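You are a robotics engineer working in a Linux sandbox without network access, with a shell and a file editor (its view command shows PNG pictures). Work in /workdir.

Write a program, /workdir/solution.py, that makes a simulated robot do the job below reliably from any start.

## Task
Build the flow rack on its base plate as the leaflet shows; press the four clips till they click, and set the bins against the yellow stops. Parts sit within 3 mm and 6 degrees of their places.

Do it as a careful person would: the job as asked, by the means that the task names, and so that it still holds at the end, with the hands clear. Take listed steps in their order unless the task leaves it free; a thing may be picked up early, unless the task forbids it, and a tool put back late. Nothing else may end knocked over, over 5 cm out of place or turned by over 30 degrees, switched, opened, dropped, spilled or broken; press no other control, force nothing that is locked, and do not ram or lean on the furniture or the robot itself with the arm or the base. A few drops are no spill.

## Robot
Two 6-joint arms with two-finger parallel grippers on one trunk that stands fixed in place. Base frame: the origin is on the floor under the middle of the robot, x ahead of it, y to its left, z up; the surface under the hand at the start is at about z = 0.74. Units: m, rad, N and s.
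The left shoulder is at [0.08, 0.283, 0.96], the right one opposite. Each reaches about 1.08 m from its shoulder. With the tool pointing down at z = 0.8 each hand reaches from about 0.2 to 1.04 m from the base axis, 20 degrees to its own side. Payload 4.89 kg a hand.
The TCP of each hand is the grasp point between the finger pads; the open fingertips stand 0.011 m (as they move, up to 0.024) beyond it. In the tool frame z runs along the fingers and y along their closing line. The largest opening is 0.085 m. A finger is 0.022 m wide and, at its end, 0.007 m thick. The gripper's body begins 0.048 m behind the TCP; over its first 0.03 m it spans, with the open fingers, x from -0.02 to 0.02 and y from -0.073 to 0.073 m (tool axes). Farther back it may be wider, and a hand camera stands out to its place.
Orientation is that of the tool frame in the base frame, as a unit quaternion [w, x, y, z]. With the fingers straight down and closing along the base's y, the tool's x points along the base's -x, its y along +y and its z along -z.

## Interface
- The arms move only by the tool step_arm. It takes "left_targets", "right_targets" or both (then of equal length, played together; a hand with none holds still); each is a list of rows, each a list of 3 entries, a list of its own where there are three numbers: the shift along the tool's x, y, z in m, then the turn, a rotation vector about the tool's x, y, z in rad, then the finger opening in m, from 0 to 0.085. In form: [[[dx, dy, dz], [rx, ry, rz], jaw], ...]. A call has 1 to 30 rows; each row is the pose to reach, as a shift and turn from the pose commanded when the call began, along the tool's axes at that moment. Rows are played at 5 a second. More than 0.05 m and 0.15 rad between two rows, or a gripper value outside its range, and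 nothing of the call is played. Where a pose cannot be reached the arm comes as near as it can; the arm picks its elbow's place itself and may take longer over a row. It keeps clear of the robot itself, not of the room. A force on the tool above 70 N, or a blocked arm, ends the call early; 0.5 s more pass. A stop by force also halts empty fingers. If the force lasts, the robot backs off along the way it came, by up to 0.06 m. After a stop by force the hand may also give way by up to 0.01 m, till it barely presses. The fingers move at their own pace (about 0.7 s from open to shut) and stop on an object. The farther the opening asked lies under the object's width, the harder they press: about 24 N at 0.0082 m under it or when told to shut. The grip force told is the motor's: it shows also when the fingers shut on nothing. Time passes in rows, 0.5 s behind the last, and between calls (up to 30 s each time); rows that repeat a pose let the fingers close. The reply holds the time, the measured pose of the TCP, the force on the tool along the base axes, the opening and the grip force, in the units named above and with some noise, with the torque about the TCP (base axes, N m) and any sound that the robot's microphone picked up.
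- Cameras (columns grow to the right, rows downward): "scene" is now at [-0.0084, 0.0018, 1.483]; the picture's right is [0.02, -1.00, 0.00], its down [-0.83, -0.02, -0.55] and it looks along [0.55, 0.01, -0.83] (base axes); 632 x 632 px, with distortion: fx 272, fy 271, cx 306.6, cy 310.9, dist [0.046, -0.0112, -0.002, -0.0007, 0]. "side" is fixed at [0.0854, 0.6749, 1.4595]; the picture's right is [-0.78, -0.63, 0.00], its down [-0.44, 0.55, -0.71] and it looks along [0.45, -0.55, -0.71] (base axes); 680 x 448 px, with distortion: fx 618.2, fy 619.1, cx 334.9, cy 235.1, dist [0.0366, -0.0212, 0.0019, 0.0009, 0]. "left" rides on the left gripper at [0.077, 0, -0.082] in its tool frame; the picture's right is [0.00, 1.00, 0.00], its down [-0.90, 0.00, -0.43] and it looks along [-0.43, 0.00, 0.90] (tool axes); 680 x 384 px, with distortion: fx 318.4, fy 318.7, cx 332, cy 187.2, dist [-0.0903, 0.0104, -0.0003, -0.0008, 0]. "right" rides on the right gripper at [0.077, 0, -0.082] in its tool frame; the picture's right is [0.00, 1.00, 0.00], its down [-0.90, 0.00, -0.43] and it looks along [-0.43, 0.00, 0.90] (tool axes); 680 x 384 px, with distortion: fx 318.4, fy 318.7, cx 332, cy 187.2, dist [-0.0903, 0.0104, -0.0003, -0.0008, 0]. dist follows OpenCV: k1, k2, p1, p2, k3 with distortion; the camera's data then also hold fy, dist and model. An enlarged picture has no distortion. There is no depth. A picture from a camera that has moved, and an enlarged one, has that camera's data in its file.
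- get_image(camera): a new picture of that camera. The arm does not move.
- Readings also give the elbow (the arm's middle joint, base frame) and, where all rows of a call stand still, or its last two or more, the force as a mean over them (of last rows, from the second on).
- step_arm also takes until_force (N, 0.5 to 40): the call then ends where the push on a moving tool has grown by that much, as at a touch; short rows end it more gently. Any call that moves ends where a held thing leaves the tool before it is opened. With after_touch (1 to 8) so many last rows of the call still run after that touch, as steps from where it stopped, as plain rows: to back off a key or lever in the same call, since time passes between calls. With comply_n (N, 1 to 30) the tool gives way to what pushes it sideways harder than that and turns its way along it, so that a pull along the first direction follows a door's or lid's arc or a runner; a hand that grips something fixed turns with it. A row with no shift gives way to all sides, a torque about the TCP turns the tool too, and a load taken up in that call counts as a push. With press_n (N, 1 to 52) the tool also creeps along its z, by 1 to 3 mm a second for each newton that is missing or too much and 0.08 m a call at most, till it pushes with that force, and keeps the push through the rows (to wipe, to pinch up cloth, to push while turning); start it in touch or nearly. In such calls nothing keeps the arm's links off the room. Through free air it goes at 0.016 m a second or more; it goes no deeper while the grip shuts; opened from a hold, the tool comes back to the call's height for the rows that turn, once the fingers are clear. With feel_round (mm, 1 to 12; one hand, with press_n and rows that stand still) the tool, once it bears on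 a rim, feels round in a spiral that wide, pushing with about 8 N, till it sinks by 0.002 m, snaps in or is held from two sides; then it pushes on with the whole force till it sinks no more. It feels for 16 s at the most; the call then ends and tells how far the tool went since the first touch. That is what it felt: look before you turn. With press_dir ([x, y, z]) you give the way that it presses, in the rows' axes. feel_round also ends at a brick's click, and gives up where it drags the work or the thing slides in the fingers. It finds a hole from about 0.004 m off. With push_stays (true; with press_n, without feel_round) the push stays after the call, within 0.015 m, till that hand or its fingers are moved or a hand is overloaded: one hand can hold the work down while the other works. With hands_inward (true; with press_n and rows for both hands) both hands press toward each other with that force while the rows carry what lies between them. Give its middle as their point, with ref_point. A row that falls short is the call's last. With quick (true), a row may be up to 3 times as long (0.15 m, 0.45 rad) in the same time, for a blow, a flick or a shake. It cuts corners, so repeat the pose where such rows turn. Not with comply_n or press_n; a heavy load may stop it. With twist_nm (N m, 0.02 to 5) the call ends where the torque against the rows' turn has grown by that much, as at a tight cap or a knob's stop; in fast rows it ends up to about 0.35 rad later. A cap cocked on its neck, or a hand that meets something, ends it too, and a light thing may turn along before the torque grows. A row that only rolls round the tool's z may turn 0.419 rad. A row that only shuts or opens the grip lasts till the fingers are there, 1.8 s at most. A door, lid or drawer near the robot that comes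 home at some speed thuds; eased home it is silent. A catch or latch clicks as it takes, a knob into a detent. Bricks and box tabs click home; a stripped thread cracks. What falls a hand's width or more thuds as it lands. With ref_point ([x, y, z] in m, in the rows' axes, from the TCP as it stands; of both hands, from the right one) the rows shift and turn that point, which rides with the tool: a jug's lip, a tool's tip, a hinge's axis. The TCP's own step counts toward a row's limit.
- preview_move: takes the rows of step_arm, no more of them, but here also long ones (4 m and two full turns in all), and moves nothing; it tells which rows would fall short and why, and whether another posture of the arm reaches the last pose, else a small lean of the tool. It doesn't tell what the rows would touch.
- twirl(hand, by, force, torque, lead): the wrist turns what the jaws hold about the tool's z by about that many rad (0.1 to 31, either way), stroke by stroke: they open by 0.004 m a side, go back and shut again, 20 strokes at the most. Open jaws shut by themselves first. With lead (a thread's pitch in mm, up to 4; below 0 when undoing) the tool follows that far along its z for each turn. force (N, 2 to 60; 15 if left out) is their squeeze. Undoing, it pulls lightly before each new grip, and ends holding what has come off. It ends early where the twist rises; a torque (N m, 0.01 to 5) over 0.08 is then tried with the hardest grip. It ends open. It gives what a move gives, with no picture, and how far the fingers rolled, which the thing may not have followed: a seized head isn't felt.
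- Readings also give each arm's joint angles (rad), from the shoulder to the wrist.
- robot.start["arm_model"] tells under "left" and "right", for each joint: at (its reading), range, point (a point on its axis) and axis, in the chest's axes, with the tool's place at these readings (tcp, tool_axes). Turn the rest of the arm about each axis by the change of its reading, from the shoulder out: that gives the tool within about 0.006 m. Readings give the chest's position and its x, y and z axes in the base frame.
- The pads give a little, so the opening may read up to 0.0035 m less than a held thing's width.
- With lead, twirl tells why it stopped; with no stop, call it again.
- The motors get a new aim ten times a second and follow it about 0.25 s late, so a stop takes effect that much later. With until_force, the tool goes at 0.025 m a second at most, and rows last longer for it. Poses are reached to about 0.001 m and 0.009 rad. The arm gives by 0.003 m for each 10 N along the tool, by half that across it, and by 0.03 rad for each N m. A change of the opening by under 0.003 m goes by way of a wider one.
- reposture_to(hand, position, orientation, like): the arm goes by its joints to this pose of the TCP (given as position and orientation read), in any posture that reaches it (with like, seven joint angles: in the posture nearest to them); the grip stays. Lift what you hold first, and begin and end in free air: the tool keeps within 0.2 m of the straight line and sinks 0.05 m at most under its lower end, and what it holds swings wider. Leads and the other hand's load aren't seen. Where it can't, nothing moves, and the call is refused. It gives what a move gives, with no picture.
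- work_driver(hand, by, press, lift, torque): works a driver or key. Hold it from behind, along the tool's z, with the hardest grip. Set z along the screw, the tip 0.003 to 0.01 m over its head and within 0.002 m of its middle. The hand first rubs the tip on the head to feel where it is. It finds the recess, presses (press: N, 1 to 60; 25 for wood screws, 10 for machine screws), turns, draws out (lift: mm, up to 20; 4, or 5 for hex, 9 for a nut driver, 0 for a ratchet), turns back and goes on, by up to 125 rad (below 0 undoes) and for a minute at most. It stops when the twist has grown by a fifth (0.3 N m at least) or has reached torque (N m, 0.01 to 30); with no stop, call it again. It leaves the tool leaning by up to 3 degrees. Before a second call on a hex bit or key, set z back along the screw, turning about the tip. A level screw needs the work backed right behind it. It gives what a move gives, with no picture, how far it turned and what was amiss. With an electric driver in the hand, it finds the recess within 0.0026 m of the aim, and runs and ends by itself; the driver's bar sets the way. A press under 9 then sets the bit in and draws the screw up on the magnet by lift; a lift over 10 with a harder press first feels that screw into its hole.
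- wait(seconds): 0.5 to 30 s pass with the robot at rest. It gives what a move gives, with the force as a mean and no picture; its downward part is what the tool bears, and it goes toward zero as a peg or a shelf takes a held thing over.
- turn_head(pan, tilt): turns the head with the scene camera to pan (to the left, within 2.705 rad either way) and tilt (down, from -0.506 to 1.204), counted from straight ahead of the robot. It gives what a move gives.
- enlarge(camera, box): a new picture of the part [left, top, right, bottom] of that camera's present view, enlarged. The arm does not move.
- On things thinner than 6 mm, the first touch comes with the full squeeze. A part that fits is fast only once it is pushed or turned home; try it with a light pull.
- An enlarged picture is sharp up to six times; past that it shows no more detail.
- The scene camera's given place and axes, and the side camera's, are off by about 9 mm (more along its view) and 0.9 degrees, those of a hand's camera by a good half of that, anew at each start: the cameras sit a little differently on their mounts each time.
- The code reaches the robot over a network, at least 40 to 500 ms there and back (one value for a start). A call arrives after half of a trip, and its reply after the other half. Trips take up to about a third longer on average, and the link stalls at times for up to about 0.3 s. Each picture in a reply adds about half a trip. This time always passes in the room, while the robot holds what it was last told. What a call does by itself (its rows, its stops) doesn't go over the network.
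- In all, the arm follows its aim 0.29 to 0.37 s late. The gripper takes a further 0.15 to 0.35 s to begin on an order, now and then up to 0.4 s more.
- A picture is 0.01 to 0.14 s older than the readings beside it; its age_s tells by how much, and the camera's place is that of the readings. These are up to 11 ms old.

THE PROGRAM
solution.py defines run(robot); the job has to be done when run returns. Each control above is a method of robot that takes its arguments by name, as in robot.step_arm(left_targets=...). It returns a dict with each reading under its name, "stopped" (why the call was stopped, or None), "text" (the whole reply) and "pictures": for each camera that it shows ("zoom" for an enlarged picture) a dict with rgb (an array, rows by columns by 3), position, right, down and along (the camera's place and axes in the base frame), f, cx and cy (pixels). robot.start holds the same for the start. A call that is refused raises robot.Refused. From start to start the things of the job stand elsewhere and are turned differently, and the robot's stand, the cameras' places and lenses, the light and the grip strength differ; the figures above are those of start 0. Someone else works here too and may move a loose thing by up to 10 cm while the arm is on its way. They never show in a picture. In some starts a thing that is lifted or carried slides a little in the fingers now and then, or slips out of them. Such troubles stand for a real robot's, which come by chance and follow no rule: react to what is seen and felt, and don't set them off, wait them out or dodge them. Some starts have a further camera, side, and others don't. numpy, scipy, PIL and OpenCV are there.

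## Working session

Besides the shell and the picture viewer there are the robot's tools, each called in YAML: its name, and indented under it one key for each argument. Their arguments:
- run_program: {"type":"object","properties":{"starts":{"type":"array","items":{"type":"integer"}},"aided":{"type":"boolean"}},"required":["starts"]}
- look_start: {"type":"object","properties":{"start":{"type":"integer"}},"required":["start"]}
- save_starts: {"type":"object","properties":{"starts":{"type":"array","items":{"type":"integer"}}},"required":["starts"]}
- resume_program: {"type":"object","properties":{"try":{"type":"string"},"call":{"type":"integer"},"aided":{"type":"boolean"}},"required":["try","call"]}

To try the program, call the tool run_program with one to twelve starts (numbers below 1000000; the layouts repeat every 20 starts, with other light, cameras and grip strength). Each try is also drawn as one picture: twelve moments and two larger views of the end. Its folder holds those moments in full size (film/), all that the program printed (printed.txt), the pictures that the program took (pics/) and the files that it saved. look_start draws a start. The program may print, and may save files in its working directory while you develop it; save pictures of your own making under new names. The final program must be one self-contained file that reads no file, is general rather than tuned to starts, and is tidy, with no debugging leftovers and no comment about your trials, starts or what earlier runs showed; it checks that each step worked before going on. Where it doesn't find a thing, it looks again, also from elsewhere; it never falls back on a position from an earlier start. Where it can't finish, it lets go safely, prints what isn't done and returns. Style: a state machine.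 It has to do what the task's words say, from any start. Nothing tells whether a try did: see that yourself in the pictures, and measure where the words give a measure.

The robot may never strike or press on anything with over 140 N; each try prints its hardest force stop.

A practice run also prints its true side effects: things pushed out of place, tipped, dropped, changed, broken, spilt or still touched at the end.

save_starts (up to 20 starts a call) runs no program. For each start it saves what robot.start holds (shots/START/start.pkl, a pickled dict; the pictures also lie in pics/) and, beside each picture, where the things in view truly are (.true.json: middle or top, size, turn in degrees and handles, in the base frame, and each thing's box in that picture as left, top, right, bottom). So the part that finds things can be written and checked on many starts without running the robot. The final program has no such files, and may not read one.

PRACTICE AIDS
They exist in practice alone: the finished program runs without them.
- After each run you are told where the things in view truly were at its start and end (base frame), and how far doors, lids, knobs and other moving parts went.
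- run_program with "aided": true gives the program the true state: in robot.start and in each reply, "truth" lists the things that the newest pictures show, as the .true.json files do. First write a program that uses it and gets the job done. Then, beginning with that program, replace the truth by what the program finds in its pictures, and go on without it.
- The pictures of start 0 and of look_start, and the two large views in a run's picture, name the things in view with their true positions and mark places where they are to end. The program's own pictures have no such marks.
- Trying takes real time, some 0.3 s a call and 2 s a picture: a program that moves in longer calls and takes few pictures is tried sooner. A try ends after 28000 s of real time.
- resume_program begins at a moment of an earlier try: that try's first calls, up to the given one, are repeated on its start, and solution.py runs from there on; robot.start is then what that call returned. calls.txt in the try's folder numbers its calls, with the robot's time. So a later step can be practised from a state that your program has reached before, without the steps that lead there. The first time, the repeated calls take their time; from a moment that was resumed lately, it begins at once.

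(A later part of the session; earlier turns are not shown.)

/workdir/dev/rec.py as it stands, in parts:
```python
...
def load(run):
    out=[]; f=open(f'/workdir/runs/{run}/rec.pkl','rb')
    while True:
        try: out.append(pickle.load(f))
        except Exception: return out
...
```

View /workdir/runs/035_start208/film.png

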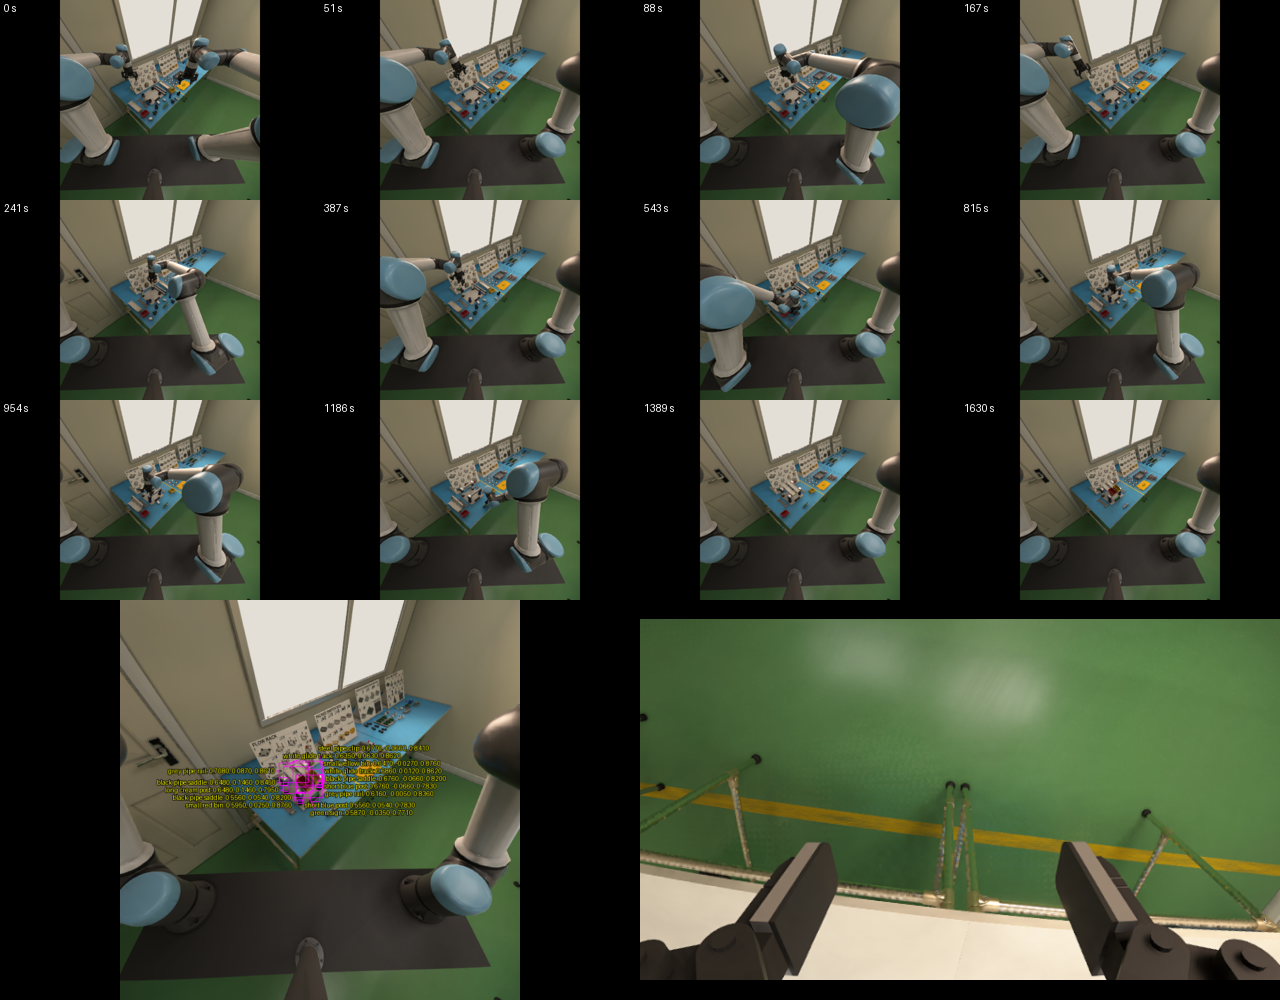

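```bash
cd /workdir; sed -n 2095,2250p solution.py
```

```text
        put = self.planner.stance(arm, self.load.at(plan.put.part_pose), hold, self.bench.things(), plan.target.way_in)
        if put:
            plan.put = put
        elif plan.target.place and apart(hold.pose, plan.hold.pose)[0] > 2 * MM:
            raise Halted("the part has slid too far in the fingers")
        return State.SEAT

    def seat(self):
        arm, target = self.arm, self.plan.target
        wiggle = turned(self.bench.frame, WIGGLES[self.seatings])
        up = self.bench.wanted(target.place).pose[:3, 2] if target.place else Z
        run_up = target.way_in[-1] - (target.way_in[-1] @ up) * up
        way_in = [arm.aim, *(self.put_tool(shift + wiggle) for shift in target.way_in)]
        if not arm.follow(path(way_in, GENTLE), touch=5):
            self.push_down(self.put_tool(run_up), up)
        short = (arm.pose - self.put_tool(run_up))[:3, 3] @ up
        self.felt_home = arm.clicked or (short < 3 * MM and self.load.kind is not CLIP)
        if target.place and not (self.felt_home or (target.place.tight and short < 6 * MM)):
            print(f"{self.place}: stopped {short / MM:.0f} mm above its place")
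            clear = shifted(arm.aim, max(target.way_in[-1] @ up - short, 0) * up)
            arm.follow(path([arm.aim, clear, way_in[0]], SLOW))
            self.seatings += 1
            if self.seatings == len(WIGGLES):
                raise Halted("the part does not go in")
            return State.ALIGN
        if length(run_up) > MM:
            arm.move_to(self.put_tool((short + 0.5 * MM) * up), CREEPING, touch=3)
        elif target.place and self.load.kind is SIGN:  # Left under strain, it would tip over in its wide slot.
            eased = [self.put_tool((short + lift) * up) for lift in (2 * MM, 0.4 * MM)]
            arm.follow(path([arm.aim, *eased], CREEPING / 2))
        return State.RELEASE

    def push_down(self, home, up):
        """Lowers the load till it bears; where it is slowed by the mouth of its place, it is pushed again."""
        arm, target = self.arm, self.plan.target
        for _ in range(4 if target.place else 1):
            before = (arm.pose - home)[:3, 3] @ up
            arm.move_to(shifted(arm.aim, -(before + 18 * MM) * up), CREEPING, touch=target.push)
            if arm.clicked or not 3 * MM < (arm.pose - home)[:3, 3] @ up < before - 0.5 * MM:
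                break

    def release(self):
        arm, plan, place = self.arm, self.plan, self.plan.target.place
        self.load, self.trouble_spots = None, [plan.put.part_pose[:3, 3]]
        if place and place.kind is SIGN:
            arm.ease_open(plan.put.jaw)
        else:
            arm.set_jaw(plan.put.jaw)
        arm.move_to(backed(arm.aim, STANDOFF))
        if place:
            return State.VERIFY if self.felt_home else State.PRESS
        self.examine(plan.part.at(plan.put.part_pose))
        return State.SEARCH if self.bench.lacking()[plan.part.kind] else State.CHOOSE

    def press(self):
        """Presses a part that stands in its place home, with the shut fingers."""
        wanted = self.bench.wanted(self.place)
        home = shifted(wanted.pose, (wanted.shape.crown + fingertip(SHUT)) * Z)
        options = [(0, arm, shifted(home, 0.05 * Z) @ twin @ DOWNWARD)
                   for arm in self.arms for twin in (UPRIGHT, HALF_TURN)]
        if not self.go_to_best(options):
            raise Halted("no hand can press the part")
        arm = self.arm
        arm.set_jaw(SHUT)
        above, arm.clicked = arm.aim, False
        arm.move_to(shifted(above, -0.07 * Z), GENTLE, touch=1.5 * self.place.push)
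        short = (arm.pose - home)[2, 3]
        arm.move_to(shifted(above, 0.04 * Z))
        arm.set_jaw(OPEN)
        if abs(short) > TOLERANCE[0] and not arm.clicked:
            raise Halted(f"the part's top is {short / MM:.0f} mm off")
        return State.VERIFY

    def verify(self):
        bench, place = self.bench, self.place
        if place.kind is CLIP and self.arm.clicked:
            bench.placed[place] = bench.wanted(place)
        else:
            places = [place, *bench.neighbours(place)]
            view = self.arm.view(around(np.concatenate([bench.wanted(each).corners for each in places]), 0.02))
            for each in places:
                self.check_place(each, [view])
        if place in bench.placed:
            self.planner.failures.clear()
        return State.SEARCH if place not in bench.placed and bench.lacking() else State.CHOOSE

    # Troubles and the end

    def shove(self):
        arm, plan = self.arm, self.plan
        outside = backed(plan.start, STANDOFF)
        self.travel(outside)
        arm.set_jaw(SHUT)
        self.bench.loose.remove(plan.part)
        arm.feel_through(plan.start, slack=4 * MM)
        start, self.trouble_spots = arm.aim, [plan.goal.position]
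        arm.move_to(plan.end @ inverse(plan.start) @ start, GENTLE, touch=6)
        arm.follow(path([arm.aim, start, outside], SLOW))
        return State.SEARCH

    def let_go(self):
        """Sets down what the hand holds, right where it is, and backs the hand out."""
        arm, self.load = self.arm, None
        if arm.holding:
            with suppress(Halted):
                arm.move_to(shifted(arm.aim, (self.bench.level - arm.aim[2, 3]) * Z), GENTLE, touch=4)
            arm.set_jaw(min(arm.width + 8 * MM, OPEN))
        if self.bench and not self.planner.is_free(arm, arm.pose):
            corners = [(backed(arm.aim, back), STANDOFF - back) for back in np.linspace(STANDOFF, 0, 5)]
            ways = [path([arm.aim, corner, shifted(corner, rise * Z)], SLOW) for corner, rise in corners]
            arm.follow(first_of(filter(arm.can_follow, ways)) or [arm.aim])

    def recover(self):
        arm, plan = self.arm, self.plan
        if self.bench is None:
            return State.FIND_PLATE
        if not self.surveys:
            return State.CALIBRATE
        if self.load:
            arm.set_jaw(arm.jaw)
            self.trouble_spots.insert(0, moved(arm.pose, self.load.position))
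            if arm.holding and plan.target.place:
                plan.put, plan.target = plan.pick, Target(plan.pick.part_pose[None], 0, plan.pick.way_in or (HOVER,))
                self.seatings = 0
                return State.CARRY
        self.let_go()
        return State.SEARCH

    def search(self):
        bench, place = self.bench, self.place
        while self.trouble_spots:
            spot = np.append(self.trouble_spots[0][:2], bench.level + 0.03)
            self.trouble_spots = [other for other in self.trouble_spots if length((other - spot)[:2]) > 0.06]
            views = self.look_closely(spot, 0.15, 3 if length(spot - bench.plate.position) < 0.18 else 2)
            if place and bench.lacking()[place.kind]:
                part = bench.measured(place, views)
                if part.score > SURE and coverage(part, views) > 0.6 and bench.in_place(place, part):
                    return State.PRESS if place.tight else State.VERIFY
            self.take_stock(views)
            if not bench.lacking():
                return State.CHOOSE
        return State.SURVEY if self.surveys[place] < MOST_SURVEYS else State.CHOOSE

    def inspect(self):
        self.take_stock(self.look_closely(moved(self.bench.frame, np.array([-0.02, 0, 0.11])), 0.13))
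        return State.WITHDRAW if self.place is None else State.CHOOSE

    def withdraw(self):
        self.let_go()
        if self.bench:
            self.engage(None)
        return State.END


def run(robot):
    Job(robot).run()
```

```bash
cd /workdir; python3 - <<'E'
import glob,cv2,numpy as np,json
from scipy.stats import theilslopes
tiles=[]
for s in range(200,216):
    r=('034' if s<208 else '035')+f'_start{s}'
    f=sorted(glob.glob(f'runs/{r}/pics/*zoom.png'),key=lambda f:int(f.split('/')[-1].split('_')[0]))[-3]
    c=json.load(open(f[:-3]+'json')); K=4; raw=cv2.imread(f)
    big=cv2.resize(raw,None,fx=K,fy=K,interpolation=cv2.INTER_CUBIC); im=big.astype(float)+4
    im/=np.median(im[90*K:130*K,200*K:480*K].reshape(-1,3),0)
    g=(im[...,1]-im[...,2])/(im[...,1]+im[...,2]); m=((g>.13)&(im[...,1]>im[...,0]*.9)).astype('u1')
    n,l,st,_=cv2.connectedComponentsWithStats(m); k=1+np.argmax(st[1:,4]*(st[1:,2]<560*K)*(st[1:,1]<230*K)); m=l==k
    ys=np.where(m.sum(1)>150*K)[0]; L=np.array([np.argmax(m[y]) for y in ys]); R=np.array([m.shape[1]-np.argmax(m[y,::-1]) for y in ys])
    w=R-L; top=np.argmax(w); sel=(np.arange(len(ys))>top)&(w<.98*w.max())&(w>.87*w.max())
    a=theilslopes(w[sel],ys[sel],method='joint'); yv=-a[1]/a[0]/K
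    nad=np.degrees(np.arctan2(-c['down'][2],-c['along'][2])); lean=np.degrees(np.arctan((yv-c['cy'])/c['f']))-nad
    print(s,sel.sum(),'lean %.1f'%lean)
    for y,x0,x1 in zip(ys[sel],L[sel],R[sel]): big[y,x0-6:x0+6]=big[y,x1-6:x1+6]=(0,0,255)
    t=cv2.resize(big[120*K:320*K,60*K:620*K],(476,170),interpolation=cv2.INTER_AREA); cv2.putText(t,f'{s} {lean:.1f}',(5,20),0,.7,(0,255,255),2); tiles.append(t)
cv2.imwrite('/tmp/b.png',np.vstack([np.hstack(tiles[i:i+4]) for i in range(0,16,4)]))
E
```

```text
200 76 lean 0.5Traceback (most recent call last):
  File "<stdin>", line 13, in <module>
    return _wrapfunc(a, 'argmax', axis=axis, out=out, **kwds)
    return bound(*args, **kwds)
ValueError: attempt to get argmax of an empty sequence
```

View /tmp/b.png

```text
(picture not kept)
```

```bash
cd /workdir/runs; for r in 034_start20[0-7] 035_start2*; do sed "s/^/${r#*start}: /" $r/printed.txt | cut -c1-130; done
```

```text
200: The flow rack is built.
201: saddle (back left), grasp: the fingers closed to 30 mm
201: track (left): not seen in its place
201: The flow rack is built.
202: saddle (back right), grasp: the fingers closed to 30 mm
202: yellow bin (right), carry: stopped in row 16 (right hand): the held thing left the tool; the commanded pose is now the measur
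202: The flow rack is built.
203: The flow rack is built.
204: sign (front slot): the sign is not seen where it was
204: The flow rack is built.
205: saddle (back left), grasp: the fingers closed to 31 mm
205: sign (front slot): stopped 9 mm above its place
205: The flow rack is built.
206: The flow rack is built.
207: clip (back left), grasp: the fingers closed to 30 mm
207: sign (front slot): not seen in its place
207: The flow rack is built.
208: saddle (back right), grasp: the fingers closed to 30 mm
208: clip (front right), carry: stopped in row 12 (right hand): the held thing left the tool; the commanded pose is now the measur
208: track (left): stopped 4 mm above its place
208: sign (front slot): not seen in its place
208: The flow rack is built.
209: The flow rack is built.
210: The flow rack is built.
211: The flow rack is built.
212: blue post (front right): the blue post is not seen where it was
212: saddle (front left), grasp: the fingers closed to 30 mm
212: saddle (front right): stopped 36 mm above its place
212: yellow bin (right), carry: stopped in row 15 (right hand): the held thing left the tool; the commanded pose is now the measur
212: The flow rack is built.
213: sign (front slot), carry: stopped in row 9 (right hand): the held thing left the tool; the commanded pose is now the measured
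213: The flow rack is built.
214: sign (front slot): not seen in its place
214: The flow rack is built.
215: The flow rack is built.
```

```bash
cd /workdir; python3 - <<'E'
import glob,cv2,numpy as np
tiles=[]
for s in range(200,208):
    f=sorted(glob.glob(f'runs/034_start{s}/pics/*zoom.png'),key=lambda f:int(f.split('/')[-1].split('_')[0]))[-3]
    t=cv2.resize(cv2.imread(f),(476,270)); cv2.putText(t,f'{s}',(5,20),0,.7,(0,255,255),2); tiles.append(t)
cv2.imwrite('/tmp/c.png',np.vstack([np.hstack(tiles[i:i+4]) for i in range(0,8,4)]))
E
```

```text
(no output)
```

View /tmp/c.png

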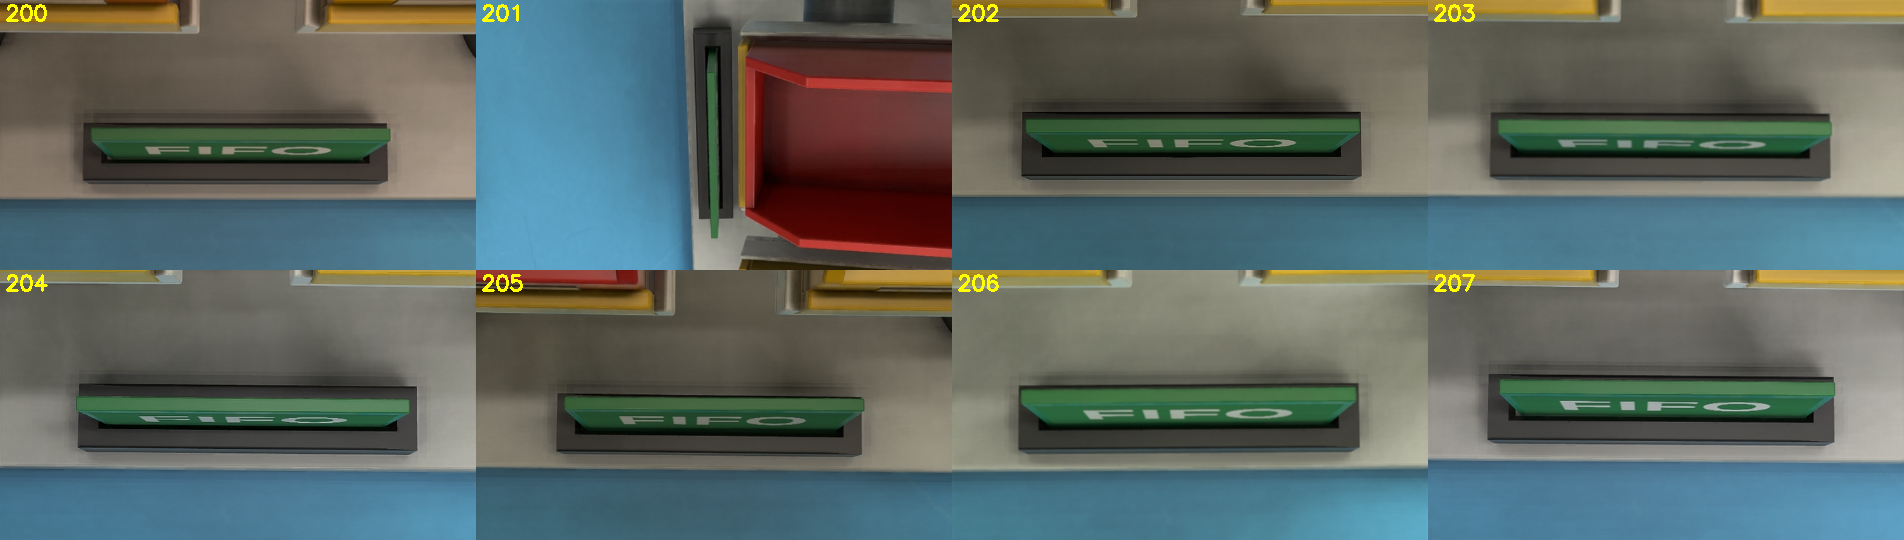

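```bash
cd /workdir; python3 - <<'E'
import glob,cv2,numpy as np,json
from scipy.stats import theilslopes
tiles=[]
for s in range(200,216):
  try:
    assert s!=201
    r=('034' if s<208 else '035')+f'_start{s}'
    f=sorted(glob.glob(f'runs/{r}/pics/*zoom.png'),key=lambda f:int(f.split('/')[-1].split('_')[0]))[-3]
    c=json.load(open(f[:-3]+'json')); K=4; raw=cv2.imread(f)
    big=cv2.resize(raw,None,fx=K,fy=K,interpolation=cv2.INTER_CUBIC); im=big.astype(float)+4
    im/=np.median(im[90*K:130*K,200*K:480*K].reshape(-1,3),0)
    g=(im[...,1]-im[...,2])/(im[...,1]+im[...,2]); m=((g>.13)&(im[...,1]>im[...,0]*.9)).astype('u1')
    n,l,st,_=cv2.connectedComponentsWithStats(m); k=1+np.argmax(st[1:,4]*(st[1:,2]<560*K)*(st[1:,1]<230*K)); m=l==k
    ys=np.where(m.sum(1)>150*K)[0]; L=np.array([np.argmax(m[y]) for y in ys]); R=np.array([m.shape[1]-np.argmax(m[y,::-1]) for y in ys])
    w=R-L; top=np.argmax(w); sel=(np.arange(len(ys))>top)&(w<.98*w.max())&(w>.87*w.max())
    a=theilslopes(w[sel],ys[sel],method='joint'); yv=-a[1]/a[0]/K
    nad=np.degrees(np.arctan2(-c['down'][2],-c['along'][2])); lean=np.degrees(np.arctan((yv-c['cy'])/c['f']))-nad
    print(s,sel.sum(),'lean %.1f'%lean)
  except Exception as e: print(s,'skipped',repr(e))
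E
cmp solution.py runs/035_start215/solution.py && cmp solution.py runs/034_start200/solution.py && echo "same file in both batches"
```

```text
200 76 lean 0.5
201 skipped AssertionError()
202 84 lean 0.8
203 82 lean 1.4
204 61 lean -1.6
205 84 lean 2.7
206 95 lean 1.0
207 91 lean 1.6
208 93 lean 0.2
209 128 lean 4.7
210 86 lean 1.0
211 102 lean 1.7
212 65 lean 0.9
213 101 lean 1.1
214 80 lean -1.0
215 81 lean 0.6
same file in both batches
```

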